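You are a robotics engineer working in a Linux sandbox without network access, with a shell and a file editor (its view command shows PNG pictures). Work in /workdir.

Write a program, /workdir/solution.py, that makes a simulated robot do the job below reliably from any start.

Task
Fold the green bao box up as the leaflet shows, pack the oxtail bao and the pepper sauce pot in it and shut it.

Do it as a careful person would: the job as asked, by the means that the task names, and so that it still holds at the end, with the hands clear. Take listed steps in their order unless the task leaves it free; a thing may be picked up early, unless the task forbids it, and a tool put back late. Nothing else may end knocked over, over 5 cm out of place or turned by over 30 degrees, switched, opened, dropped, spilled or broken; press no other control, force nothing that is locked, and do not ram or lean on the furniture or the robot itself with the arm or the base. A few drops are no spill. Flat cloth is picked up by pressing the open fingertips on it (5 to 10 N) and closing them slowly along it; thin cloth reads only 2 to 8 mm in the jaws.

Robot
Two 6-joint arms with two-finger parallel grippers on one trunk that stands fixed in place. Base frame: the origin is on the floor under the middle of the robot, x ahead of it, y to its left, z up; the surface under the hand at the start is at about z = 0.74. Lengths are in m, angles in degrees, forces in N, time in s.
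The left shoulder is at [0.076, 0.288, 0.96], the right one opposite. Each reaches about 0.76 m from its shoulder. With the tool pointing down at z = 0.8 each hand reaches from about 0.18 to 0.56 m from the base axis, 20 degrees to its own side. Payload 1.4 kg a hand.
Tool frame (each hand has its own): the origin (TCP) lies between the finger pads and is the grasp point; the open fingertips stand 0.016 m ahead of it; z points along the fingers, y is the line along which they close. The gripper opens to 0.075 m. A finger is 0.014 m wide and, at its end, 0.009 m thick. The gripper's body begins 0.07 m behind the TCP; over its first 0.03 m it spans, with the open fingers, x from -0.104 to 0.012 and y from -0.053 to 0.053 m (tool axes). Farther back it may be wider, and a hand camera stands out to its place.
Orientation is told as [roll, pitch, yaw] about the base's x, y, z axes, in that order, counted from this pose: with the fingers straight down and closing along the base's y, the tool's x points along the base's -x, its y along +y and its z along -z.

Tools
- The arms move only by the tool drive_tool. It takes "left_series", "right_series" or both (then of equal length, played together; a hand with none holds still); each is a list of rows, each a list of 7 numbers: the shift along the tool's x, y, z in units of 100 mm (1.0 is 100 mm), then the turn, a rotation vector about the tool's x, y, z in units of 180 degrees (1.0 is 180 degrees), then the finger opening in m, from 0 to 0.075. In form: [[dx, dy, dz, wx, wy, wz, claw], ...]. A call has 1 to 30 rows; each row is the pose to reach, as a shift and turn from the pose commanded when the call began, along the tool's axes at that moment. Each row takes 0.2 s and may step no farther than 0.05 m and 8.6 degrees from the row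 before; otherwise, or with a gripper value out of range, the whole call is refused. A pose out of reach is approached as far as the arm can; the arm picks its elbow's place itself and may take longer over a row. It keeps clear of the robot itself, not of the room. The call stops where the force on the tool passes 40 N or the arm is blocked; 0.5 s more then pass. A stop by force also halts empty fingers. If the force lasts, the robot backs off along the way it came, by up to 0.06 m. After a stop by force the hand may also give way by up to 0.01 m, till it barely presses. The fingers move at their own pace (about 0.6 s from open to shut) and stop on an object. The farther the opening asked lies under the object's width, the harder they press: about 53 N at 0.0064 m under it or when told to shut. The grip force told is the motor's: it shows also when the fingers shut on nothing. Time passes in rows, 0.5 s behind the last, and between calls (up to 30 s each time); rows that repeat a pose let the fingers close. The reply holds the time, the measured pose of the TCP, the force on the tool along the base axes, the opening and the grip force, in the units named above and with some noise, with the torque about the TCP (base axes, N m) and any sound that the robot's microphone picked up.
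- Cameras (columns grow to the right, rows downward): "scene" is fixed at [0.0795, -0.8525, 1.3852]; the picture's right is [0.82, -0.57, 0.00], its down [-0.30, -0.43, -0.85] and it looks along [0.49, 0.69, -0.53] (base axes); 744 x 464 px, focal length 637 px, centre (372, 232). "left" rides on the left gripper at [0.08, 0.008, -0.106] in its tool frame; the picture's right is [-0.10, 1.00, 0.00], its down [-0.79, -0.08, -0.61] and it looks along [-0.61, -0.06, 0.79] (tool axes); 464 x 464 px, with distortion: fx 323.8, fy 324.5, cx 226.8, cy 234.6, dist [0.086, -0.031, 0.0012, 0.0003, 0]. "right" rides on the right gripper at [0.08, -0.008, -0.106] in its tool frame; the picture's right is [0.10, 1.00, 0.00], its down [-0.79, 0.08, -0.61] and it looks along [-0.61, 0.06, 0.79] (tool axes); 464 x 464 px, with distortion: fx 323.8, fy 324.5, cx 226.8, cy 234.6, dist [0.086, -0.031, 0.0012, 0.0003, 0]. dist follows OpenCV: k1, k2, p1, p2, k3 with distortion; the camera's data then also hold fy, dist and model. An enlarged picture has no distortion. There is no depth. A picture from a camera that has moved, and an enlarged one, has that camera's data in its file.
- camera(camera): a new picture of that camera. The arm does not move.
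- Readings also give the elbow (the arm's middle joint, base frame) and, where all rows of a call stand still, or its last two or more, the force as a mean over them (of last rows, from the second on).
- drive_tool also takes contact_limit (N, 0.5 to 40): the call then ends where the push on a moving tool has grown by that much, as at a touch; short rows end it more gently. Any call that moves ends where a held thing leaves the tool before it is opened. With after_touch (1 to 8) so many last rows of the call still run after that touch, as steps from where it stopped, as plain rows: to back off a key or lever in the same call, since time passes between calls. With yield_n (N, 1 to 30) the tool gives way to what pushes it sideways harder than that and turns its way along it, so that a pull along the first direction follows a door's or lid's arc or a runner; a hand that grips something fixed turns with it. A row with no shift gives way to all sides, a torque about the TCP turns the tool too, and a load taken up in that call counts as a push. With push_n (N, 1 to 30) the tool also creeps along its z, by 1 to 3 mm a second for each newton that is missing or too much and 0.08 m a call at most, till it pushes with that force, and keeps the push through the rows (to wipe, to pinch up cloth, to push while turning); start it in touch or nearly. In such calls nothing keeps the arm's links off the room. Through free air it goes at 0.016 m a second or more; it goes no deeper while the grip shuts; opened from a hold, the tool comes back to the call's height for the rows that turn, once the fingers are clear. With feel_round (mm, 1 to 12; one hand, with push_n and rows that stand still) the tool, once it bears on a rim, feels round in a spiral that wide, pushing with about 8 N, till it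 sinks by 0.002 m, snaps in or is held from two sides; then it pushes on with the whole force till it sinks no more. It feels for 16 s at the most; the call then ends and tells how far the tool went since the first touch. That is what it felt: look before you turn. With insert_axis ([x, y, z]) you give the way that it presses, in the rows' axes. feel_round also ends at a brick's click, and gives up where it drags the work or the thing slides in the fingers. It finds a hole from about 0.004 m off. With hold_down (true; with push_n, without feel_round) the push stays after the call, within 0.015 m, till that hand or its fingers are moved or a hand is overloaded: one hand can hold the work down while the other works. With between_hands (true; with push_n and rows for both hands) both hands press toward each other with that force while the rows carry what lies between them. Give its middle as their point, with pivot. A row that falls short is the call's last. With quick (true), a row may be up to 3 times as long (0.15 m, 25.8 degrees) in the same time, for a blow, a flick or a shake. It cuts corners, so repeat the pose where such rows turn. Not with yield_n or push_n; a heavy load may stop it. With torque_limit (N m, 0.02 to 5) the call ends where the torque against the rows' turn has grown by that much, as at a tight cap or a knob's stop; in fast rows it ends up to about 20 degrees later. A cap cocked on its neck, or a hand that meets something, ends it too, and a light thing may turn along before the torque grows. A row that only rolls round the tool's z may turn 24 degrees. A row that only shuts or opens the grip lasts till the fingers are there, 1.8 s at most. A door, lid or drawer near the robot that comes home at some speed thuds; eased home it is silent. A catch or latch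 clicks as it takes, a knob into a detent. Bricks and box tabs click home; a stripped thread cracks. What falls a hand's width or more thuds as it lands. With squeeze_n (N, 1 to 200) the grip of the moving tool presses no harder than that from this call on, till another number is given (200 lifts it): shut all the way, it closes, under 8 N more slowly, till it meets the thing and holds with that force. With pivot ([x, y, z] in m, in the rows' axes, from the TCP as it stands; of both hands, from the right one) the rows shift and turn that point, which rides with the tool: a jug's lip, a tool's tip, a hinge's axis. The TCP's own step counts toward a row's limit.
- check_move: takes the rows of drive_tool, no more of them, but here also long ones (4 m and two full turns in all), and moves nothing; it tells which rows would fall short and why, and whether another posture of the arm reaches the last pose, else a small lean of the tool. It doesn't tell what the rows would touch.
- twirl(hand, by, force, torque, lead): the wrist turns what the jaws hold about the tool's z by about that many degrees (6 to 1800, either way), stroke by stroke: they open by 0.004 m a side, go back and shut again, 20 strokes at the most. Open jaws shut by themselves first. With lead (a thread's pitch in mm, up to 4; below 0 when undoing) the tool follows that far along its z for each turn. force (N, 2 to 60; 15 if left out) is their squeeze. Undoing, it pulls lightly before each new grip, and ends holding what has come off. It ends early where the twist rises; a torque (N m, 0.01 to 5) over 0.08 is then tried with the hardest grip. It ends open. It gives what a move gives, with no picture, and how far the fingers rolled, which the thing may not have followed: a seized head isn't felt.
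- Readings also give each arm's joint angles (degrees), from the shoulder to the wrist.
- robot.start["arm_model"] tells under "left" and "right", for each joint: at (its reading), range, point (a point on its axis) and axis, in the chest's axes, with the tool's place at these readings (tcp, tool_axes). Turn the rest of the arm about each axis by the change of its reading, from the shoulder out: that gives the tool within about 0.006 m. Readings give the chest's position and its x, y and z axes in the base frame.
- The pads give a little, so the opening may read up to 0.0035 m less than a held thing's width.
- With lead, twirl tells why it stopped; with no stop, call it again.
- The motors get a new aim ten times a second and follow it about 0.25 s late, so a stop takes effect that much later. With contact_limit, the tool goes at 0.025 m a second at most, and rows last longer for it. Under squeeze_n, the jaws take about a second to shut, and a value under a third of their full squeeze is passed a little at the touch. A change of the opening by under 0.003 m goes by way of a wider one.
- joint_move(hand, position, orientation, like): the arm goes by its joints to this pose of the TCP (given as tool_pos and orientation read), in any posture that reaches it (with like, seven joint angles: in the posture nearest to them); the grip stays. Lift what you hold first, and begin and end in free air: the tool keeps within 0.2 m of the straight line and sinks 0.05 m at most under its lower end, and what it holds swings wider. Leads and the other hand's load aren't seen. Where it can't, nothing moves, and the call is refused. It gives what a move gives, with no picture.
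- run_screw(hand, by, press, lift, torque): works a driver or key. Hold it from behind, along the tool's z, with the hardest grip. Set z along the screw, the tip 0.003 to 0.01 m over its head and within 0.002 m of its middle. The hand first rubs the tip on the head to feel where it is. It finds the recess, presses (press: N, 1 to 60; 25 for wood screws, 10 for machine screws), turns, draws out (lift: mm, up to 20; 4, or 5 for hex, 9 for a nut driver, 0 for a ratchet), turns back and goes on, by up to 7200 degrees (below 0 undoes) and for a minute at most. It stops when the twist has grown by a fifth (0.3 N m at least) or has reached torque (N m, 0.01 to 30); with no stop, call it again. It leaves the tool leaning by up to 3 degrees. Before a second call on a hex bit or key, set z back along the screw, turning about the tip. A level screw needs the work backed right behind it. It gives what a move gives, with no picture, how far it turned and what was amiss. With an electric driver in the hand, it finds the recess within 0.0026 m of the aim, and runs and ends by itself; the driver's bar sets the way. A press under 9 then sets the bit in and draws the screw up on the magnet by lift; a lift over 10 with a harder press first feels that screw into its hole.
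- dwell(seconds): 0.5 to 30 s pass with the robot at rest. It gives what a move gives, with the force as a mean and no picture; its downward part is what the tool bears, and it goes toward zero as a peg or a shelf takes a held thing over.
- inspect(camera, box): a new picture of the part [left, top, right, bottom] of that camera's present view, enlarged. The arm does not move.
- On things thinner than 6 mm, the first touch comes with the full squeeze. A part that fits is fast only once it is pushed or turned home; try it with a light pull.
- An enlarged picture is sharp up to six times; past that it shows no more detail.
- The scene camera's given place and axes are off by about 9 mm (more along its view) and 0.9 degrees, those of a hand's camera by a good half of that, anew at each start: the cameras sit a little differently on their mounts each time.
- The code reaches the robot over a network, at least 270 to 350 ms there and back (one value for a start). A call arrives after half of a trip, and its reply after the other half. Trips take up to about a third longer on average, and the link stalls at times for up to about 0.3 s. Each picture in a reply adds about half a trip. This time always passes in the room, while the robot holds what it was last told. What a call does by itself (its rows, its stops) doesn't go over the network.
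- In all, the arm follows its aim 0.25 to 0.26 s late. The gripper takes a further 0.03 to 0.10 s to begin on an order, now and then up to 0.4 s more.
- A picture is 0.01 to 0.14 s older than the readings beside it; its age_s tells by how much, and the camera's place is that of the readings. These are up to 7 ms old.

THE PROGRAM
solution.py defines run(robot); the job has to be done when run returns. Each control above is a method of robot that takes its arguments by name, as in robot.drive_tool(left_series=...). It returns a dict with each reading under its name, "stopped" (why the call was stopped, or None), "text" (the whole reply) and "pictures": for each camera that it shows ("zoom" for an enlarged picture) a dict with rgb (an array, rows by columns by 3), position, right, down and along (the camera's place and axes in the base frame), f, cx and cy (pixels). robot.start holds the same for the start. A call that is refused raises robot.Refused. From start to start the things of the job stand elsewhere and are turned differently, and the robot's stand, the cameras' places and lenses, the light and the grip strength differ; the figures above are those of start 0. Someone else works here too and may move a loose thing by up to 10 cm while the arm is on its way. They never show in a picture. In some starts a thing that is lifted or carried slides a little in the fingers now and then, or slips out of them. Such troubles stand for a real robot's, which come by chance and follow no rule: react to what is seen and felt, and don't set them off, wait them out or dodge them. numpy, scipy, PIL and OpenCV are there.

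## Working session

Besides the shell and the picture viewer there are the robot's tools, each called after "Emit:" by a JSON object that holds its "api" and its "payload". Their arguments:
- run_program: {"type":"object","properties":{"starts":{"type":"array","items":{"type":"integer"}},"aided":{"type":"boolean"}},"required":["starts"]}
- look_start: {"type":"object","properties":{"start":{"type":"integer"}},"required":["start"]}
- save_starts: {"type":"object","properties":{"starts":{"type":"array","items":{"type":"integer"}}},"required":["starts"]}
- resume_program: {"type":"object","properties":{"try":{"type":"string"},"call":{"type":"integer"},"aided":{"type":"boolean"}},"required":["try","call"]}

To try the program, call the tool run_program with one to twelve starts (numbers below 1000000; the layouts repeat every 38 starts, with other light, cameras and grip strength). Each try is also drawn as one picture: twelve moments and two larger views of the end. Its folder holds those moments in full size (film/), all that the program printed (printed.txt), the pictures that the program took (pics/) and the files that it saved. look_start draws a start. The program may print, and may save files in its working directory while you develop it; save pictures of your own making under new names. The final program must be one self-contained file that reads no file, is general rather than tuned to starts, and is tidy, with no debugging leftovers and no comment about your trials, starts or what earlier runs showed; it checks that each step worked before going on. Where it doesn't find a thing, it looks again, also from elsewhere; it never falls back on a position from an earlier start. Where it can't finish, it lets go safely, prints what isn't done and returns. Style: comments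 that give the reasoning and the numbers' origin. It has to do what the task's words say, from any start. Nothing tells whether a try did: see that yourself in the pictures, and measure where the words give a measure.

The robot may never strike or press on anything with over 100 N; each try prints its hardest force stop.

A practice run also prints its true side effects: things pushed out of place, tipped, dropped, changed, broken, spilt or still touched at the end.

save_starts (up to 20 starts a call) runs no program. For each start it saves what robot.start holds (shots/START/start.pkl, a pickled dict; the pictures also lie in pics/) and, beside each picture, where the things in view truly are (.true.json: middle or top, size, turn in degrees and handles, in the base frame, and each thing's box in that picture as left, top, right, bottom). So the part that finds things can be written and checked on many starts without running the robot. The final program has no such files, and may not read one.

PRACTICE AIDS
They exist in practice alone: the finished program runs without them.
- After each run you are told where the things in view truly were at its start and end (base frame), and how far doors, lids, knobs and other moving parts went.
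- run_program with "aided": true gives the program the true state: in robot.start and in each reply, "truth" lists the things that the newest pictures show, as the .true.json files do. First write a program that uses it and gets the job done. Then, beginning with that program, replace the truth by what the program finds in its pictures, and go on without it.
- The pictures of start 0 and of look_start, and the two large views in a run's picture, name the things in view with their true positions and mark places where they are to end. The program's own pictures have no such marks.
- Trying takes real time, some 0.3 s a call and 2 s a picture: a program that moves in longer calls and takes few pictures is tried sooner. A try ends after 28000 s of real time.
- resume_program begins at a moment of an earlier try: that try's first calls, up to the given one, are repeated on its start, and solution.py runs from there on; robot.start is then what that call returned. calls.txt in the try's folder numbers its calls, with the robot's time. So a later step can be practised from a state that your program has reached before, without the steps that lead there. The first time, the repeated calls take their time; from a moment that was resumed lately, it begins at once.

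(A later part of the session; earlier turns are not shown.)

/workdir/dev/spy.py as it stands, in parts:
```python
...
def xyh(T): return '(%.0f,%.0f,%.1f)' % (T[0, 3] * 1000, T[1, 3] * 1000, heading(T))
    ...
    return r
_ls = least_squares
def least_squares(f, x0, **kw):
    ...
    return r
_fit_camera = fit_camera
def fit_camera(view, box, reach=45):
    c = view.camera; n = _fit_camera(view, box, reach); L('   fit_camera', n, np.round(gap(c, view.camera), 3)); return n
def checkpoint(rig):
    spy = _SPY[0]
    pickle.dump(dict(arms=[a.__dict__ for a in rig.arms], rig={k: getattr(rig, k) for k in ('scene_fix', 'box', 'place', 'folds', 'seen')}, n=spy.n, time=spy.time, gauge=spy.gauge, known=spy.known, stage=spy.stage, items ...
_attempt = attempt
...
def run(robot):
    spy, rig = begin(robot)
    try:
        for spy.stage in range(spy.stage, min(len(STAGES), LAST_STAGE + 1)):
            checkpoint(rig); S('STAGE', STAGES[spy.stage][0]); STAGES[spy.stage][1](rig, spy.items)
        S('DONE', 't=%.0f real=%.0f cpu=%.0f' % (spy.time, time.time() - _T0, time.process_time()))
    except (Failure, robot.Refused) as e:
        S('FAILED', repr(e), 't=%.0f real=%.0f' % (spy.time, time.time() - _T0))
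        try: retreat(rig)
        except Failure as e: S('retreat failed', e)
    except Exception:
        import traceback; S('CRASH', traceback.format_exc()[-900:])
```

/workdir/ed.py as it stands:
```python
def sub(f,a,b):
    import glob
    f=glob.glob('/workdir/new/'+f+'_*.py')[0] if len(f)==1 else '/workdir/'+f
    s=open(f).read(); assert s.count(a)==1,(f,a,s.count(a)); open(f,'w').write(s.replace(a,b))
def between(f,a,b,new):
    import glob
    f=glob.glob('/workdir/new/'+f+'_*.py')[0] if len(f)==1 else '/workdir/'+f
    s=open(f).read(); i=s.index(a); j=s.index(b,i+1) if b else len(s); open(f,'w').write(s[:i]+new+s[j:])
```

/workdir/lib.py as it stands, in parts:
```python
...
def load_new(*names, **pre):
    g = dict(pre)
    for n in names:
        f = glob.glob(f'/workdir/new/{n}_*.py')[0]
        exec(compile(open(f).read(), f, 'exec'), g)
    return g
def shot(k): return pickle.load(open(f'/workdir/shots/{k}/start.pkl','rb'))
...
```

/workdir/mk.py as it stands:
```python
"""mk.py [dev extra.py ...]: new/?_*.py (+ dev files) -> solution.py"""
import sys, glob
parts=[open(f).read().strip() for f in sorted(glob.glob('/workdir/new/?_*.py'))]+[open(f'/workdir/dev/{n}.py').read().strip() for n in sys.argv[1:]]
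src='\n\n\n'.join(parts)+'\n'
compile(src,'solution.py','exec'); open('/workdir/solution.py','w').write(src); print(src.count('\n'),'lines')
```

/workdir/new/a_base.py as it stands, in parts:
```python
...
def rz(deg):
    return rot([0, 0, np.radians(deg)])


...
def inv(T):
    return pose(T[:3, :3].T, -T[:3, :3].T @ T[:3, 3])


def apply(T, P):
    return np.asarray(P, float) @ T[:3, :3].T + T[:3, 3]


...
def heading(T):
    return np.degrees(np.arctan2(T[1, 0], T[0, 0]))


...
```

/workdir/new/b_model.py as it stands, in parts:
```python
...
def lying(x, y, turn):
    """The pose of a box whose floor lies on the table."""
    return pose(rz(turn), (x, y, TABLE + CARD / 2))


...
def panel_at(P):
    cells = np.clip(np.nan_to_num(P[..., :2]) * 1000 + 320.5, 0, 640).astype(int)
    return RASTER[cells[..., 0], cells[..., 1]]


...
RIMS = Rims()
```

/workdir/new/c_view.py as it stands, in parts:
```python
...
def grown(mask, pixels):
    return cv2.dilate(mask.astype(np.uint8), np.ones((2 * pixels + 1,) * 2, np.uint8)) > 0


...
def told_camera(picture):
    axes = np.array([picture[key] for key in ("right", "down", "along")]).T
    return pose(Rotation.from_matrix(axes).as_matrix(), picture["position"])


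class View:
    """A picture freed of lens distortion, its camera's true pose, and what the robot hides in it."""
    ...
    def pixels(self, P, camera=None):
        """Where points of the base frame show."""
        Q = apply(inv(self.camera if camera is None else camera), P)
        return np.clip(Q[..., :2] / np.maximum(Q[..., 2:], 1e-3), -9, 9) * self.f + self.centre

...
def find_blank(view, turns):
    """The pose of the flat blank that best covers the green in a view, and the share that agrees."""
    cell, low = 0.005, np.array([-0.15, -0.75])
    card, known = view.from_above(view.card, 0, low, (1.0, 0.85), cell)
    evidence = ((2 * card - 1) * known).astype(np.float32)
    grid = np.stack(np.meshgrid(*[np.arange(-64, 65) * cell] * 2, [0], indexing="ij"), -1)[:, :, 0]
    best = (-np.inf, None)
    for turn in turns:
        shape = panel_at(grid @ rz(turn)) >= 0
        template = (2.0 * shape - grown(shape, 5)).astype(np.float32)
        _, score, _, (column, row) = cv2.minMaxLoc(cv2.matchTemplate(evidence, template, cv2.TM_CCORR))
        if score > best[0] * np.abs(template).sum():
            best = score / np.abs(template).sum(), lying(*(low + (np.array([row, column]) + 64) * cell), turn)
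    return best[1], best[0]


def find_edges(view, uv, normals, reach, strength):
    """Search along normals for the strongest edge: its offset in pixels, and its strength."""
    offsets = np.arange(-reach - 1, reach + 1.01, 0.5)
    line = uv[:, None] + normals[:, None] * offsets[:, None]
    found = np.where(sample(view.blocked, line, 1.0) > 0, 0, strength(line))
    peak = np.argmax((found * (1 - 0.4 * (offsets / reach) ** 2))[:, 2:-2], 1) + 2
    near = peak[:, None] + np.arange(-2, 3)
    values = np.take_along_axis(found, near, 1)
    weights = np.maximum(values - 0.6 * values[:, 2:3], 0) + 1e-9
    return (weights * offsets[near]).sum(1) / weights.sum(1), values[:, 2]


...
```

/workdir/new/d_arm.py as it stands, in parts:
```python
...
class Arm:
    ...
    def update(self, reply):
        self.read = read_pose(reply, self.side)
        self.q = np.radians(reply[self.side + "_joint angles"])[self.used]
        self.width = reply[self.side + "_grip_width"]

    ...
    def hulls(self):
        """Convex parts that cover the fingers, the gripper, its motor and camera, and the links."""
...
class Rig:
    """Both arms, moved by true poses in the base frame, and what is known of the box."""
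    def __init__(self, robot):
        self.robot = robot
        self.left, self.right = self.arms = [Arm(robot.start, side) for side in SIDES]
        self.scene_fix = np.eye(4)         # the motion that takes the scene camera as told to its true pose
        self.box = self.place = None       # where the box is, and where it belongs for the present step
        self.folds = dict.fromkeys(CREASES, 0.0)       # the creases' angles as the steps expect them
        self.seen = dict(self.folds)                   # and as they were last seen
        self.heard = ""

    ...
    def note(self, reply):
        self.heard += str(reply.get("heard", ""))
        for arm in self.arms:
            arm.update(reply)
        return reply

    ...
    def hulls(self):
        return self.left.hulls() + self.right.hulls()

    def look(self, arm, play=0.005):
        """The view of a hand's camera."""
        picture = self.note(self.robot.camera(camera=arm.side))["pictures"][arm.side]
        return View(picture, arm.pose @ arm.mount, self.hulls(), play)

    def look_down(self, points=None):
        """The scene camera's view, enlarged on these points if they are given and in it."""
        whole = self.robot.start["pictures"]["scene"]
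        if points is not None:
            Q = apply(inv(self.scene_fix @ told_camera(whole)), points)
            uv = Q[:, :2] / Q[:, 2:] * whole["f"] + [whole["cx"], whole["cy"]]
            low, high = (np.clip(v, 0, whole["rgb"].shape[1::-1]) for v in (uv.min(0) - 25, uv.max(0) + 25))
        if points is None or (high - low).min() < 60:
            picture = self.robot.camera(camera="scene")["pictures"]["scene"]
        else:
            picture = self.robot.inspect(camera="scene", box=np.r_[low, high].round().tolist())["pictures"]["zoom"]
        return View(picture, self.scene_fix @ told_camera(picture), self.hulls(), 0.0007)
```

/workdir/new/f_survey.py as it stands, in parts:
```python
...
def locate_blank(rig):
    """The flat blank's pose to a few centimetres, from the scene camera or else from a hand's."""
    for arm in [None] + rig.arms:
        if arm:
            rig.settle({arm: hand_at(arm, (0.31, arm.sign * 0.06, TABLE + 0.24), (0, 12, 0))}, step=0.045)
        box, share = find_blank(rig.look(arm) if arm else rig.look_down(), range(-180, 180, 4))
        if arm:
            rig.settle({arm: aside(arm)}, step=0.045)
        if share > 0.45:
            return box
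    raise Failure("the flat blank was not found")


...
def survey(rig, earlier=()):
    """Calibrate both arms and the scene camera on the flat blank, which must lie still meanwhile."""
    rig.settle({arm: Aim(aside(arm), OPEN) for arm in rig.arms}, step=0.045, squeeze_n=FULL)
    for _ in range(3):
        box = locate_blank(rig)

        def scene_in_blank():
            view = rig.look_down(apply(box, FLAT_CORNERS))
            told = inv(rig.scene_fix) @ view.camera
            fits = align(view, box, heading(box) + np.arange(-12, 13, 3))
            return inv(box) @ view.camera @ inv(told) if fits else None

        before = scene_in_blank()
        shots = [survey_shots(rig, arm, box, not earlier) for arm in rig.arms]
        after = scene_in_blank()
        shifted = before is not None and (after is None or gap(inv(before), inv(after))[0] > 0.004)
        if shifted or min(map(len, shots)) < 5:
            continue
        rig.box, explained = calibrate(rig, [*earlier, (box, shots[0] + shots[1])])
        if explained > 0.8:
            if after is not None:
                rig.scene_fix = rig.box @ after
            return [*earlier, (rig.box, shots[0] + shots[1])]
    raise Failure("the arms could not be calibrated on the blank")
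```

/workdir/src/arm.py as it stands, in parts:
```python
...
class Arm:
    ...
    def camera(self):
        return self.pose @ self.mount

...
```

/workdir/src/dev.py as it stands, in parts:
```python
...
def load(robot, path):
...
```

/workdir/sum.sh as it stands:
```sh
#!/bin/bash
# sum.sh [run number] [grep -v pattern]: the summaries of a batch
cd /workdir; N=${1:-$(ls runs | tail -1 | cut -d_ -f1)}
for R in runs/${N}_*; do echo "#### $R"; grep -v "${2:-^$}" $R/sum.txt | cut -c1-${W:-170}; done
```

View /workdir/runs/075_start12/pics/002_scene.png

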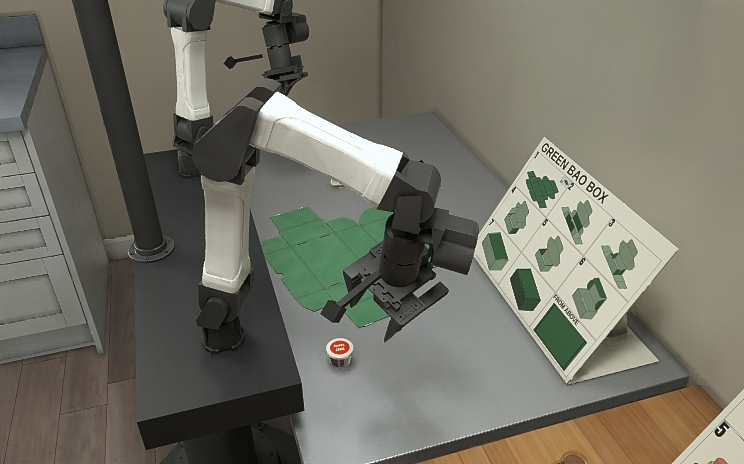

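```bash
cd /workdir && python3 - <<'E'
from ed import *
sub('d','''        picture = self.note(self.robot.camera(camera=arm.side))["pictures"][arm.side]
        return View(picture, arm.pose @ arm.mount, self.hulls(), play)''','''        picture = self.robot.camera(camera=arm.side)["pictures"][arm.side]
        arm.read = told_camera(picture) @ inv(arm.told_mount)
        return View(picture, arm.pose @ arm.mount, self.hulls(), play)''')
sub('d','''        self.box = self.place = None ''','''        self.scene_play = 0.015            # in radians, until it is calibrated
        self.box = self.place = None ''')
sub('d','self.hulls(), 0.0007)','self.hulls(), self.scene_play)')
sub('f','rig.scene_fix = rig.box @ after','rig.scene_fix, rig.scene_play = rig.box @ after, 0.0007')
between('c','    best = (-np.inf, None)\n    for turn in turns:','def find_edges','''    best = (-np.inf,)
    for turn in turns:
        shape = panel_at(grid @ rz(turn)) >= 0
        template = (2.0 * shape - grown(shape, 5)).astype(np.float32)
        _, score, _, (column, row) = cv2.minMaxLoc(cv2.matchTemplate(evidence, template, cv2.TM_CCORR))
        if score > best[0]:
            shown = (np.abs(template) * known[row:row + 129, column:column + 129]).sum()
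            best = (score, lying(*(low + (np.array([row, column]) + 64) * cell), turn),
                    score / max(shown, 0.5 * np.abs(template).sum()))
    return best[1:]


''')
sub('f','if share > 0.45:','if share > 0.7:')
sub('dev/spy.py',"for k in ('scene_fix', 'box'","for k in ('scene_fix', 'scene_play', 'box'")
sub('dev/spy.py',"traceback.format_exc()[-900:]","' | '.join('%s:%d' % (f.name, f.lineno) for f in traceback.extract_tb(sys.exc_info()[2])), repr(sys.exc_info()[1])")
sub('dev/spy.py',"_ls = least_squares","""_find_blank = find_blank
def find_blank(view, turns):
    r = _find_blank(view, turns); (S if r[1] < 0.8 else L)('   find_blank', xyh(r[0]), r[1]); return r
_ls = least_squares""")
E
python3 mk.py spy truth; cat lib.py | head -60; python3 - <<'E'
import sys; sys.path.insert(0,'/workdir')
from lib import *
M=load_new('a','b','c','d')
g=M if isinstance(M,dict) else M.__dict__
globals().update(g)
for k in range(0,20):
    s=shot(k)
    class R: start=s
    rig=Rig(R); v=View(s['pictures']['scene'],told_camera(s['pictures']['scene']),rig.hulls())
    b,sh=find_blank(v,range(-180,180,4)); print(k,np.round(b[:2,3],3),round(heading(b)),round(sh,2), np.round(s['pictures']['scene']['position'],2))
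E
```

```text
1696 lines
import pickle, json, glob, numpy as np, cv2, time
np.set_printoptions(precision=3,suppress=True,linewidth=200)
def load_new(*names, **pre):
    g = dict(pre)
    for n in names:
        f = glob.glob(f'/workdir/new/{n}_*.py')[0]
        exec(compile(open(f).read(), f, 'exec'), g)
    return g
def shot(k): return pickle.load(open(f'/workdir/shots/{k}/start.pkl','rb'))
def shot_truth(k):
    out={}
    for cam in ('left','right','scene'):
        t=json.load(open(f'/workdir/shots/{k}/pics/000_{cam}.true.json')); t=t if isinstance(t,list) else t.get('things',t)
        out.update({th['name']:th for th in t})
    return out
def tile(ims,cols,name='/workdir/v/a.png'):
    ims=list(ims)+[np.zeros_like(ims[0])]*(-len(ims)%cols)
    cv2.imwrite(name,np.vstack([np.hstack(ims[i:i+cols]) for i in range(0,len(ims),cols)]))
0 [ 0.36  -0.055] 8 0.95 [ 0.08 -0.85  1.39]
1 [0.365 0.055] 0 0.97 [0.05 0.39 2.14]
2 [0.445 0.215] -4 0.96 [0.03 0.01 1.82]
3 [0.43 0.15] -52 0.93 [ 0.25 -0.27  1.82]
4 [ 0.445 -0.015] -4 0.94 [ 0.1  -0.07  1.83]
5 [0.38  0.145] 8 0.96 [ 0.21 -0.02  1.87]
6 [0.355 0.105] -20 0.97 [ 0.1  -0.19  1.84]
7 [0.475 0.015] 40 0.97 [ 0.2  -0.32  1.82]
8 [ 0.44  -0.005] -60 0.92 [ 0.25 -0.18  1.86]
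9 [0.395 0.115] -12 0.96 [ 0.09 -0.02  1.85]
10 [ 0.44  -0.005] 12 0.93 [ 0.16 -0.33  1.84]
11 [ 0.465 -0.01 ] 12 0.93 [ 0.24 -0.65  1.66]
12 [0.31  0.005] 12 0.95 [ 0.07 -1.1   1.59]
13 [ 0.44  -0.005] -32 0.93 [ 0.26 -0.    1.87]
14 [0.375 0.05 ] 24 0.97 [ 0.21 -0.04  1.85]
15 [0.39 0.1 ] -4 0.96 [ 0.03 -0.14  1.81]
16 [0.445 0.095] 32 0.96 [ 0.23 -0.76  1.5 ]
17 [ 0.37  -0.065] -32 0.95 [0.15 0.26 1.85]
18 [0.38 0.05] 40 0.94 [ 0.23 -0.    1.83]
19 [0.415 0.055] 0 0.93 [ 0.19 -0.1   1.84]
```

Emit:
{"api": "run_program", "payload": {"starts": [2,8,12,13], "aided": true}}

```text
start 2: the program ran to its end; ended at 80 s after 49 calls; force stops 0; side effects: none; picture: runs/076_start2/film.png
truly, at the start (base frame, m): green bao box middle [0.45, 0.201, 0.741], turned -93.0 degrees; oxtail bao middle [0.306, 0.426, 0.761], turned -159.0 degrees; green bao box inside top [0.454, 0.2, 0.742], turned -93.0 degrees; pepper sauce pot middle [0.203, -0.131, 0.756], turned -67.0 degrees; green bao box right front ear middle [0.356, 0.093, 0.741], turned to -0.0 degrees (shut 90.0, open 0.0); green bao box left front ear middle [0.369, 0.319, 0.741], turned to -0.0 degrees (shut 90.0, open 0.0); green bao box right inner wall middle [0.439, 0.005, 0.741], turned to 0.0 degrees (shut 90.0, open 0.0); green bao box right wall top middle [0.441, 0.041, 0.741], turned to 0.0 degrees (shut 90.0, open 0.0); green bao box front wall middle [0.361, 0.206, 0.741], turned to 0.0 degrees (shut 90.0, open 0.0); green bao box right outer wall middle [0.443, 0.076, 0.741], turned to -0.0 degrees (shut 90.0, open 0.0); green bao box left wall top middle [0.459, 0.361, 0.741], turned to 0.0 degrees (shut 90.0, open 0.0); green bao box left outer wall middle [0.457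, 0.325, 0.741], turned to -0.0 degrees (shut 90.0, open 0.0); green bao box left inner wall middle [0.461, 0.396, 0.741], turned to 0.0 degrees (shut 90.0, open 0.0); green bao box right back ear middle [0.532, 0.083, 0.741], turned to 0.0 degrees (shut 90.0, open 0.0); green bao box left back ear middle [0.545, 0.309, 0.741], turned to 0.0 degrees (shut 90.0, open 0.0); green bao box back wall middle [0.54, 0.196, 0.741], turned to -0.0 degrees (shut 90.0, open 0.0)
truly, at the end (base frame, m): green bao box middle [0.45, 0.201, 0.741], turned -93.0 degrees; oxtail bao middle [0.306, 0.426, 0.761], turned -159.0 degrees; green bao box inside top [0.454, 0.2, 0.742], turned -93.0 degrees; pepper sauce pot middle [0.203, -0.131, 0.756], turned -67.0 degrees; green bao box front wall middle [0.361, 0.206, 0.741], turned to 0.0 degrees (shut 90.0, open 0.0); green bao box left front ear middle [0.369, 0.319, 0.741], turned to -0.0 degrees (shut 90.0, open 0.0); green bao box left outer wall middle [0.457, 0.325, 0.741], turned to -0.0 degrees (shut 90.0, open 0.0); green bao box right front ear middle [0.356, 0.093, 0.741], turned to -0.0 degrees (shut 90.0, open 0.0); green bao box left wall top middle [0.459, 0.361, 0.741], turned to 0.0 degrees (shut 90.0, open 0.0); green bao box back wall middle [0.54, 0.196, 0.741], turned to -0.0 degrees (shut 90.0, open 0.0); green bao box right outer wall middle [0.443, 0.076, 0.741], turned to -0.0 degrees (shut 90.0, open 0.0); green bao box left back ear middle [0.545, 0.309, 0.741], turned to 0.0 degrees (shut 90.0, open 0.0); green bao box left inner wall middle [0.461, 0.396, 0.741], turned to 0.0 degrees (shut 90.0, open 0.0); green bao box right wall top middle [0.441, 0.041, 0.741], turned to 0.0 degrees (shut 90.0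, open 0.0); green bao box right back ear middle [0.532, 0.083, 0.741], turned to 0.0 degrees (shut 90.0, open 0.0); green bao box right inner wall middle [0.439, 0.005, 0.741], turned to 0.0 degrees (shut 90.0, open 0.0)
truly, parts that move: green bao box right front ear turns from 90 (shut) to 0 (open) degrees: -0 at the start, -0 to -0 on the way, -0 at the end; green bao box left front ear turns from 90 (shut) to 0 (open) degrees: -0 at the start, -0 to -0 on the way, -0 at the end; green bao box right inner wall turns from 90 (shut) to 0 (open) degrees: 0 at the start, 0 to 0 on the way, 0 at the end; green bao box right wall top turns from 90 (shut) to 0 (open) degrees: 0 at the start, 0 to 0 on the way, 0 at the end; green bao box front wall turns from 90 (shut) to 0 (open) degrees: 0 at the start, 0 to 0 on the way, 0 at the end; green bao box right outer wall turns from 90 (shut) to 0 (open) degrees: -0 at the start, -0 to -0 on the way, -0 at the end; green bao box left wall top turns from 90 (shut) to 0 (open) degrees: 0 at the start, 0 to 0 on the way, 0 at the end; green bao box left outer wall turns from 90 (shut) to 0 (open) degrees: -0 at the start, -0 to -0 on the way, -0 at the end

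start 8: the program ran to its end; ended at 127 s after 78 calls; force stops 0; side effects: none; picture: runs/076_start8/film.png
truly, at the start (base frame, m): green bao box middle [0.428, -0.002, 0.741], turned -148.0 degrees; oxtail bao middle [0.485, 0.289, 0.761], turned -54.0 degrees; green bao box inside top [0.431, -0.006, 0.742], turned -148.0 degrees; pepper sauce pot middle [0.416, -0.32, 0.756], turned -165.0 degrees; green bao box right wall top middle [0.293, -0.089, 0.741], turned to 0.0 degrees (shut 90.0, open 0.0); green bao box right inner wall middle [0.263, -0.108, 0.741], turned to -0.0 degrees (shut 90.0, open 0.0); green bao box right outer wall middle [0.323, -0.069, 0.741], turned to -0.0 degrees (shut 90.0, open 0.0); green bao box right back ear middle [0.38, -0.137, 0.741], turned to 0.0 degrees (shut 90.0, open 0.0); green bao box front wall middle [0.381, 0.073, 0.741], turned to 0.0 degrees (shut 90.0, open 0.0); green bao box right front ear middle [0.286, 0.011, 0.741], turned to -0.0 degrees (shut 90.0, open 0.0); green bao box right lid wing middle [0.434, -0.211, 0.741], turned to 0.0 degrees (shut 90.0, open 0.0); green bao box left front ear middle [0.477, 0.132, 0.741], turned to -0.0 degrees (shut 90.0, open 0.0); green bao box back wall middle [0.477, -0.078, 0.741], turned to -0.0 degrees (shut 90.0, open 0.0); green bao box lid middle [0.524, -0.153, 0.741], turned to -0.0 degrees (shut 90.0, open 0.0); green bao box left outer wall middle [0.533, 0.064, 0.741], turned to -0.0 degrees (shut 90.0, open 0.0); green bao box left wall top middle [0.564, 0.084, 0.741], turned to 0.0 degrees (shut 90.0, open 0.0)
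truly, at the end (base frame, m): green bao box middle [0.428, -0.002, 0.741], turned -148.0 degrees; oxtail bao middle [0.393, 0.502, 0.761], turned -59.0 degrees; green bao box inside top [0.431, -0.006, 0.742], turned -148.0 degrees; pepper sauce pot middle [0.379, -0.398, 0.756], turned -166.0 degrees; green bao box right lid wing middle [0.434, -0.211, 0.741], turned to 0.0 degrees (shut 90.0, open 0.0); green bao box right back ear middle [0.38, -0.137, 0.741], turned to 0.0 degrees (shut 90.0, open 0.0); green bao box left front ear middle [0.477, 0.132, 0.741], turned to -0.0 degrees (shut 90.0, open 0.0); green bao box lid middle [0.524, -0.153, 0.741], turned to -0.0 degrees (shut 90.0, open 0.0); green bao box back wall middle [0.477, -0.078, 0.741], turned to -0.0 degrees (shut 90.0, open 0.0); green bao box front wall middle [0.381, 0.073, 0.741], turned to 0.0 degrees (shut 90.0, open 0.0); green bao box right wall top middle [0.293, -0.089, 0.741], turned to 0.0 degrees (shut 90.0, open 0.0); green bao box right outer wall middle [0.323, -0.069, 0.741], turned to -0.0 degrees (shut 90.0, open 0.0); green bao box right inner wall middle [0.263, -0.108, 0.741], turned to -0.0 degrees (shut 90.0, open 0.0); green bao box tuck flap middle [0.57, -0.224, 0.741], turned to -0.0 degrees (shut 90.0, open 0.0); green bao box left outer wall middle [0.533, 0.064, 0.741], turned to -0.0 degrees (shut 90.0, open 0.0); green bao box left wall top middle [0.564, 0.084, 0.741], turned to 0.0 degrees (shut 90.0, open 0.0)
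truly, parts that move: green bao box right wall top turns from 90 (shut) to 0 (open) degrees: 0 at the start, 0 to 0 on the way, 0 at the end; green bao box right inner wall turns from 90 (shut) to 0 (open) degrees: -0 at the start, -0 to -0 on the way, -0 at the end; green bao box right outer wall turns from 90 (shut) to 0 (open) degrees: -0 at the start, -0 to -0 on the way, -0 at the end; green bao box right back ear turns from 90 (shut) to 0 (open) degrees: 0 at the start, 0 to 0 on the way, 0 at the end; green bao box front wall turns from 90 (shut) to 0 (open) degrees: 0 at the start, 0 to 0 on the way, 0 at the end; green bao box right front ear turns from 90 (shut) to 0 (open) degrees: -0 at the start, -0 to -0 on the way, -0 at the end; green bao box right lid wing turns from 90 (shut) to 0 (open) degrees: 0 at the start, 0 to 0 on the way, 0 at the end; green bao box left front ear turns from 90 (shut) to 0 (open) degrees: -0 at the start, -0 to -0 on the way, -0 at the end

start 12: the program ran to its end; ended at 127 s after 86 calls; force stops 0; side effects: none; picture: runs/076_start12/film.png
truly, at the start (base frame, m): green bao box middle [0.316, 0.012, 0.741], turned -78.0 degrees; oxtail bao middle [0.438, 0.339, 0.761], turned -153.0 degrees; green bao box inside top [0.32, 0.013, 0.742], turned -78.0 degrees; pepper sauce pot middle [0.258, -0.293, 0.756], turned -5.0 degrees; green bao box right wall top middle [0.35, -0.145, 0.741], turned to 0.0 degrees (shut 90.0, open 0.0); green bao box right outer wall middle [0.342, -0.11, 0.741], turned to -0.0 degrees (shut 90.0, open 0.0); green bao box right inner wall middle [0.357, -0.179, 0.741], turned to 0.0 degrees (shut 90.0, open 0.0); green bao box right front ear middle [0.254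, -0.117, 0.741], turned to -0.0 degrees (shut 90.0, open 0.0); green bao box right back ear middle [0.426, -0.08, 0.741], turned to 0.0 degrees (shut 90.0, open 0.0); green bao box left front ear middle [0.207, 0.104, 0.741], turned to -0.0 degrees (shut 90.0, open 0.0); green bao box left outer wall middle [0.29, 0.134, 0.741], turned to -0.0 degrees (shut 90.0, open 0.0); green bao box left wall top middle [0.283, 0.169, 0.741], turned to 0.0 degrees (shut 90.0, open 0.0); green bao box front wall middle [0.229, -0.007, 0.741], turned to 0.0 degrees (shut 90.0, open 0.0); green bao box left inner wall middle [0.275, 0.203, 0.741], turned to 0.0 degrees (shut 90.0, open 0.0); green bao box left back ear middle [0.379, 0.141, 0.741], turned to 0.0 degrees (shut 90.0, open 0.0); green bao box back wall middle [0.404, 0.031, 0.741], turned to -0.0 degrees (shut 90.0, open 0.0)
truly, at the end (base frame, m): green bao box middle [0.316, 0.012, 0.741], turned -78.0 degrees; oxtail bao middle [0.397, 0.51, 0.761], turned -179.0 degrees; green bao box inside top [0.32, 0.013, 0.742], turned -78.0 degrees; pepper sauce pot middle [0.391, -0.393, 0.756], turned -5.0 degrees; green bao box right inner wall middle [0.357, -0.179, 0.741], turned to 0.0 degrees (shut 90.0, open 0.0); green bao box right wall top middle [0.35, -0.145, 0.741], turned to 0.0 degrees (shut 90.0, open 0.0); green bao box left back ear middle [0.379, 0.141, 0.741], turned to 0.0 degrees (shut 90.0, open 0.0); green bao box left lid wing middle [0.468, 0.155, 0.741], turned to 0.0 degrees (shut 90.0, open 0.0); green bao box right outer wall middle [0.342, -0.11, 0.741], turned to -0.0 degrees (shut 90.0, open 0.0); green bao box left inner wall middle [0.275, 0.203, 0.741], turned to 0.0 degrees (shut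 90.0, open 0.0); green bao box right back ear middle [0.426, -0.08, 0.741], turned to 0.0 degrees (shut 90.0, open 0.0); green bao box left wall top middle [0.283, 0.169, 0.741], turned to 0.0 degrees (shut 90.0, open 0.0); green bao box left outer wall middle [0.29, 0.134, 0.741], turned to -0.0 degrees (shut 90.0, open 0.0); green bao box right front ear middle [0.254, -0.117, 0.741], turned to -0.0 degrees (shut 90.0, open 0.0); green bao box right lid wing middle [0.514, -0.056, 0.741], turned to 0.0 degrees (shut 90.0, open 0.0); green bao box back wall middle [0.404, 0.031, 0.741], turned to -0.0 degrees (shut 90.0, open 0.0)
truly, parts that move: green bao box right wall top turns from 90 (shut) to 0 (open) degrees: 0 at the start, 0 to 0 on the way, 0 at the end; green bao box right outer wall turns from 90 (shut) to 0 (open) degrees: -0 at the start, -0 to -0 on the way, -0 at the end; green bao box right inner wall turns from 90 (shut) to 0 (open) degrees: 0 at the start, 0 to 0 on the way, 0 at the end; green bao box right front ear turns from 90 (shut) to 0 (open) degrees: -0 at the start, -0 to -0 on the way, -0 at the end; green bao box right back ear turns from 90 (shut) to 0 (open) degrees: 0 at the start, 0 to 0 on the way, 0 at the end; green bao box left front ear turns from 90 (shut) to 0 (open) degrees: -0 at the start, -0 to -0 on the way, -0 at the end; green bao box left outer wall turns from 90 (shut) to 0 (open) degrees: -0 at the start, -0 to -0 on the way, -0 at the end; green bao box left wall top turns from 90 (shut) to 0 (open) degrees: 0 at the start, 0 to 0 on the way, 0 at the end

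start 13: the program ran to its end; ended at 130 s after 81 calls; force stops 0; side effects: none; picture: runs/076_start13/film.png
truly, at the start (base frame, m): green bao box middle [0.428, -0.012, 0.741], turned -121.0 degrees; oxtail bao middle [0.597, 0.315, 0.761], turned 38.0 degrees; green bao box inside top [0.431, -0.014, 0.742], turned -121.0 degrees; pepper sauce pot middle [0.429, -0.342, 0.756], turned -51.0 degrees; green bao box right inner wall middle [0.328, -0.181, 0.741], turned to 0.0 degrees (shut 90.0, open 0.0); green bao box right wall top middle [0.346, -0.15, 0.741], turned to 0.0 degrees (shut 90.0, open 0.0); green bao box right outer wall middle [0.364, -0.119, 0.741], turned to -0.0 degrees (shut 90.0, open 0.0); green bao box right back ear middle [0.446, -0.154, 0.741], turned to 0.0 degrees (shut 90.0, open 0.0)
truly, at the end (base frame, m): green bao box middle [0.428, -0.012, 0.741], turned -121.0 degrees; oxtail bao middle [0.393, 0.499, 0.761], turned 1.0 degrees; green bao box inside top [0.431, -0.014, 0.742], turned -121.0 degrees; pepper sauce pot middle [0.371, -0.405, 0.756], turned -51.0 degrees; green bao box right inner wall middle [0.328, -0.181, 0.741], turned to 0.0 degrees (shut 90.0, open 0.0); green bao box right wall top middle [0.346, -0.15, 0.741], turned to 0.0 degrees (shut 90.0, open 0.0); green bao box right back ear middle [0.446, -0.154, 0.741], turned to 0.0 degrees (shut 90.0, open 0.0); green bao box left front ear middle [0.41, 0.13, 0.741], turned to -0.0 degrees (shut 90.0, open 0.0); green bao box right outer wall middle [0.364, -0.119, 0.741], turned to -0.0 degrees (shut 90.0, open 0.0); green bao box right lid wing middle [0.527, -0.196, 0.741], turned to 0.0 degrees (shut 90.0, open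 0.0); green bao box left inner wall middle [0.527, 0.156, 0.741], turned to 0.0 degrees (shut 90.0, open 0.0); green bao box left wall top middle [0.509, 0.126, 0.741], turned to 0.0 degrees (shut 90.0, open 0.0); green bao box left outer wall middle [0.491, 0.095, 0.741], turned to -0.0 degrees (shut 90.0, open 0.0); green bao box right front ear middle [0.295, -0.065, 0.741], turned to -0.0 degrees (shut 90.0, open 0.0); green bao box front wall middle [0.351, 0.033, 0.741], turned to 0.0 degrees (shut 90.0, open 0.0); green bao box back wall middle [0.505, -0.058, 0.741], turned to -0.0 degrees (shut 90.0, open 0.0)
truly, parts that move: green bao box right inner wall turns from 90 (shut) to 0 (open) degrees: 0 at the start, 0 to 0 on the way, 0 at the end; green bao box right wall top turns from 90 (shut) to 0 (open) degrees: 0 at the start, 0 to 0 on the way, 0 at the end; green bao box right outer wall turns from 90 (shut) to 0 (open) degrees: -0 at the start, -0 to -0 on the way, -0 at the end; green bao box right back ear turns from 90 (shut) to 0 (open) degrees: 0 at the start, 0 to 0 on the way, 0 at the end; green bao box left front ear turns from 90 (shut) to 0 (open) degrees: -0 at the start, -0 to -0 on the way, -0 at the end; green bao box right lid wing turns from 90 (shut) to 0 (open) degrees: 0 at the start, 0 to 0 on the way, 0 at the end; green bao box right front ear turns from 90 (shut) to 0 (open) degrees: -0 at the start, -0 to -0 on the way, -0 at the end; green bao box left inner wall turns from 90 (shut) to 0 (open) degrees: 0 at the start, 0 to 0 on the way, 0 at the end
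```

```bash
cd /workdir && W=220 ./sum.sh
```

```text
#### runs/076_start12
#0 STAGE get ready
#46    calib rms 1.609 max 6.397 prior 2.329
#46 survey 20 (305,3,10.6) true (316,12,12.1) scene fix [0.0, 0.0]
#48   item bao (692,-22,44.0) 0.555 true (435,327,-154.5)
#64   item sauce pot (255,-300,0.0) 0.965 true (239,-300,-6.5)
#82   item sauce pot (367,-408,0.0) 0.973 true (370,-404,-6.5)
#86 CRASH run:1686 | prepare:1467 | see:806 | track:1620 AttributeError("Can't get local object 'Spy.__getattr__.<locals>.call'")
#### runs/076_start13
#0 STAGE get ready
#42    calib rms 2.886 max 22.839 prior 1.384
#42 survey 18 (431,-15,-31.0) true (428,-12,-30.5) scene fix [0.013, 0.586]
#47   item bao (600,315,32.0) 0.632 true (603,310,37.5)
#50   item bao (606,262,28.0) 0.759 true (609,257,37.5)
#63   item sauce pot (720,-445,0.0) 0.441 true (429,-345,-51.5)
#81 CRASH run:1686 | prepare:1467 | see:806 | track:1620 AttributeError("Can't get local object 'Spy.__getattr__.<locals>.call'")
#### runs/076_start2
#0 STAGE get ready
#21     survey_shots:754 None {'right hand out of reach, approached as far as the arm can': 'row 7 (row 7: joint 4 at its end (1 is at the shoulder); short by 0.006 m and 1.0 degrees)'}
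#45     survey_shots:754 None {'right hand out of reach, approached as far as the arm can': 'row 7 (row 7: joint 4 at its end (1 is at the shoulder); short by 0.019 m and 4.0 degrees)'}
#45 FAILED Stopped('a pose was out of reach') t=69 real=85
#45   RETREAT Stopped('a pose was out of reach')
#### runs/076_start8
#0 STAGE get ready
#42    calib rms 6.815 max 39.31 prior 2.321
#42 survey 17 (426,-9,-58.7) true (428,-2,-57.4) scene fix [0.022, 0.353]
#44   item bao (205,41,124.0) 0.643 true (489,281,-55.3)
#47   item bao (554,273,172.0) 0.449 true (489,281,-55.3)
#50   item bao (485,287,120.0) 0.591 true (489,281,-55.3)
#58   item bao (424,497,44.0) 0.53 true (402,496,-60.3)
#60   item sauce pot (250,-33,0.0) 0.52 true (406,-326,-166.3)
#63   item sauce pot (407,-332,0.0) 0.971 true (406,-326,-166.3)
#74   item sauce pot (370,-410,0.0) 0.972 true (367,-403,-167.3)
#78 CRASH run:1686 | prepare:1467 | see:806 | track:1620 AttributeError("Can't get local object 'Spy.__getattr__.<locals>.call'")
```

```bash
cd /workdir && for s in 8 13 12; do echo == $s; grep -v "^#" runs/076_start$s/log.txt | head -32 | cut -c1-110 | paste -sd'|' | sed 's/  */ /g; s/fit_camera//g'; done; grep -h "^#" runs/076_start8/log.txt | sed -n 19,50p | cut -c1-140
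```

```text
== 8
 oxtail bao [0.485, 0.289, 0.761] -54.0 0| pepper sauce pot [0.416, -0.32, 0.756] -165.0 0|== STAGE get ready| find_blank (440,-5,-60.0) 0.92| find_blank (440,-5,-60.0) 0.921|  439 [0.018, 1.36]| find_blank (430,15,-57.0) 0.935|  269 [0.01, 1.32]| calib n 6 rms 0.025 max 0.043 prior 0.672 nfev 10|  97 [0.003, 0.238]|  122 [0.008, 0.355]|  203 [0.013, 0.697]|  154 [0.009, 0.749]|  143 [0.004, 0.673]|  173 [0.006, 0.522]|  96 [0.004, 0.615]|  64 [0.005, 0.434]| find_blank (435,10,-63.0) 0.961|  277 [0.017, 2.31]| calib n 6 rms 0.099 max 0.223 prior 1.567 nfev 12|  158 [0.007, 0.498]|  34 [0.012, 1.171]|  138 [0.01, 2.126]|  102 [0.013, 0.853]|  127 [0.006, 2.779]|  73 [0.051, 7.627]|  85 [0.006, 0.59]|  85 [0.01, 0.91]| find_blank (440,-5,-60.0) 0.921|  439 [0.018, 1.36]| calib n 110 rms 6.815 max 39.31 prior 2.321 nfev 12|== calib rms 6.815 max 39.31 prior 2.321
== 13
 oxtail bao [0.597, 0.315, 0.761] 38.0 0| pepper sauce pot [0.429, -0.342, 0.756] -51.0 0|== STAGE get ready| find_blank (440,-5,-32.0) 0.928| find_blank (440,-5,-32.0) 0.928|  439 [0.016, 1.493]| find_blank (420,-15,-29.0) 0.953|  239 [0.013, 1.725]| calib n 6 rms 0.047 max 0.088 prior 0.737 nfev 9|  167 [0.002, 0.204]|  68 [0.02, 4.248]|  190 [0.005, 0.69]|  170 [0.004, 0.736]|  167 [0.003, 0.56]|  163 [0.004, 0.541]|  113 [0.004, 0.481]|  113 [0.002, 0.393]| find_blank (420,-15,-29.0) 0.955|  241 [0.009, 1.174]| calib n 6 rms 0.031 max 0.043 prior 0.78 nfev 11|  138 [0.001, 0.468]|  81 [0.004, 0.746]|  105 [0.008, 1.765]|  112 [0.005, 1.285]|  148 [0.005, 0.585]|  140 [0.002, 1.041]|  111 [0.003, 0.24]|  76 [0.003, 0.248]| find_blank (440,-5,-32.0) 0.928|  439 [0.017, 1.51]| calib n 116 rms 2.886 max 22.839 prior 1.384 nfev 12|== calib rms 2.886 max 22.839 prior 1.384
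== 12
 oxtail bao [0.438, 0.339, 0.761] -153.0 0| pepper sauce pot [0.258, -0.293, 0.756] -5.0 0|== STAGE get ready| find_blank (305,0,12.0) 0.802| find_blank (305,0,12.0) 0.872|  68 [0.041, 1.609]| find_blank (315,10,9.0) 0.947|  211 [0.003, 1.276]| calib n 6 rms 0.031 max 0.046 prior 0.595 nfev 9|  89 [0.008, 1.156]|  116 [0.005, 0.415]|  124 [0.006, 1.148]|  133 [0.005, 0.6]|  109 [0.005, 1.025]|  139 [0.005, 0.665]|  139 [0.002, 1.197]|  111 [0.003, 0.377]|  66 [0.004, 0.384]| find_blank (330,35,6.0) 0.905|  251 [0.028, 4.42]| calib n 6 rms 0.53 max 1.283 prior 1.586 nfev 12|  170 [0.005, 0.642]|  99 [0.007, 1.083]|  134 [0.007, 2.038]|  158 [0.012, 0.854]|  133 [0.008, 1.209]|  152 [0.003, 2.342]|  166 [0.006, 1.698]|  98 [0.001, 0.3]|  136 [0.007, 0.554]| find_blank (305,0,12.0) 0.913|  71 [0.038, 1.505]
#37 survey_shots:763 R [76, -70, 98] F [0, -5, -1] w75.0 
#39 survey_shots:763 R [109, -19, 81] F [0, 2, 0] w75.0 
#41 survey_shots:767 R [270, -355, 186] F [-1, 1, -1] w75.0 
#43 home:635 L [-213, 88, 168] F [0, 1, -1] w74.9 R [162, -138, 170] F [-1, -1, -1] w75.0 
#45 check every row is in reach
#46 pick_up:1289 L [-215, 204, 128] F [-1, -2, 0] w74.9 
#48 check every row is in reach
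#49 pick_up:1289 L [-216, 203, 74] F [1, 1, 0] w74.9 
#51 pick_up:1295 L [-216, 203, 8] F [0, -2, 1] w74.9 
#52 pick_up:1296 L [-216, 203, 7] F [0, 0, 2] w52.2 
#53 pick_up:1299 L [-217, 203, 24] F [1, 1, -2] w52.2 
#54 park:1322 L [-448, 241, 26] F [0, -4, -1] w52.2 
#55 put_down:1307 L [-448, 239, 8] F [0, -3, 3] w52.2 
#56 put_down:1308 L [-447, 243, 9] F [-1, 2, -1] w75.1 
#57 put_down:1309 L [-448, 242, 108] F [0, 3, -1] w75.1 
#59 home:635 L [-215, 87, 169] F [1, 0, 0] w75.1 
#61 check every row is in reach
#62 pick_up:1289 R [262, -178, 130] F [-2, -2, 0] w75.0 
#64 check every row is in reach
#65 pick_up:1289 R [261, -178, 75] F [-1, 0, 2] w75.0 
#67 pick_up:1295 R [260, -183, 9] F [-1, 0, 0] w75.0 
#68 pick_up:1296 R [261, -181, 9] F [-2, -3, 0] w48.9 
#69 pick_up:1299 R [261, -181, 27] F [0, 0, -3] w48.9 
#70 park:1322 R [313, -255, 26] F [-2, -2, 0] w48.9 
#71 put_down:1307 R [314, -254, 10] F [0, 0, 0] w48.9 
#72 put_down:1308 R [315, -254, 7] F [-2, -1, 0] w74.8 
#73 put_down:1309 R [316, -253, 110] F [1, 1, -1] w74.8 
#75 home:635 R [160, -140, 170] F [1, 0, 0] w74.8 
```

```bash
cd /workdir && rm -f v/a.png; ls runs/076_start12/pics | grep zoom; python3 - <<'E'
import sys,json,glob; sys.path.insert(0,'/workdir')
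from lib import *
globals().update(load_new('a','b','c','d'))
f=sorted(glob.glob('runs/076_start12/pics/*zoom*.png'))[0]
p=json.load(open(f[:-4]+'.json')); p['rgb']=cv2.imread(f)[...,::-1]; print({k:v for k,v in p.items() if k!='rgb'},p['rgb'].shape)
v=View(p,told_camera(p)); box=lying(.305,0,12)
v.camera = box @ inv(find_blank(v, 12+np.arange(-12,13,3))[0]) @ v.camera
im=np.ascontiguousarray(p['rgb'][...,::-1])
for u in v.pixels(apply(box,RIMS.point[RIMS.outline])): cv2.circle(im,tuple(np.round(u).astype(int).tolist()),1,(255,0,0),-1)
print(fit_camera(v,box,25))
for u in v.pixels(apply(box,RIMS.point[RIMS.outline])): cv2.circle(im,tuple(np.round(u).astype(int).tolist()),1,(0,0,255),-1)
cv2.imwrite('v/a.png',im)
E
```

```text
003_zoom.json
003_zoom.png
057_zoom.json
057_zoom.png
105_zoom.json
105_zoom.png
{'position': [0.0747, -1.1029, 1.5935], 'right': [0.9582, -0.2861, 0.0], 'down': [-0.1629, -0.5456, -0.8221], 'along': [0.2352, 0.7877, -0.5694], 'f': 1388.5, 'cx': 375.3, 'cy': 163.4, 'age_s': 0.124} (464, 744, 3)
237
```

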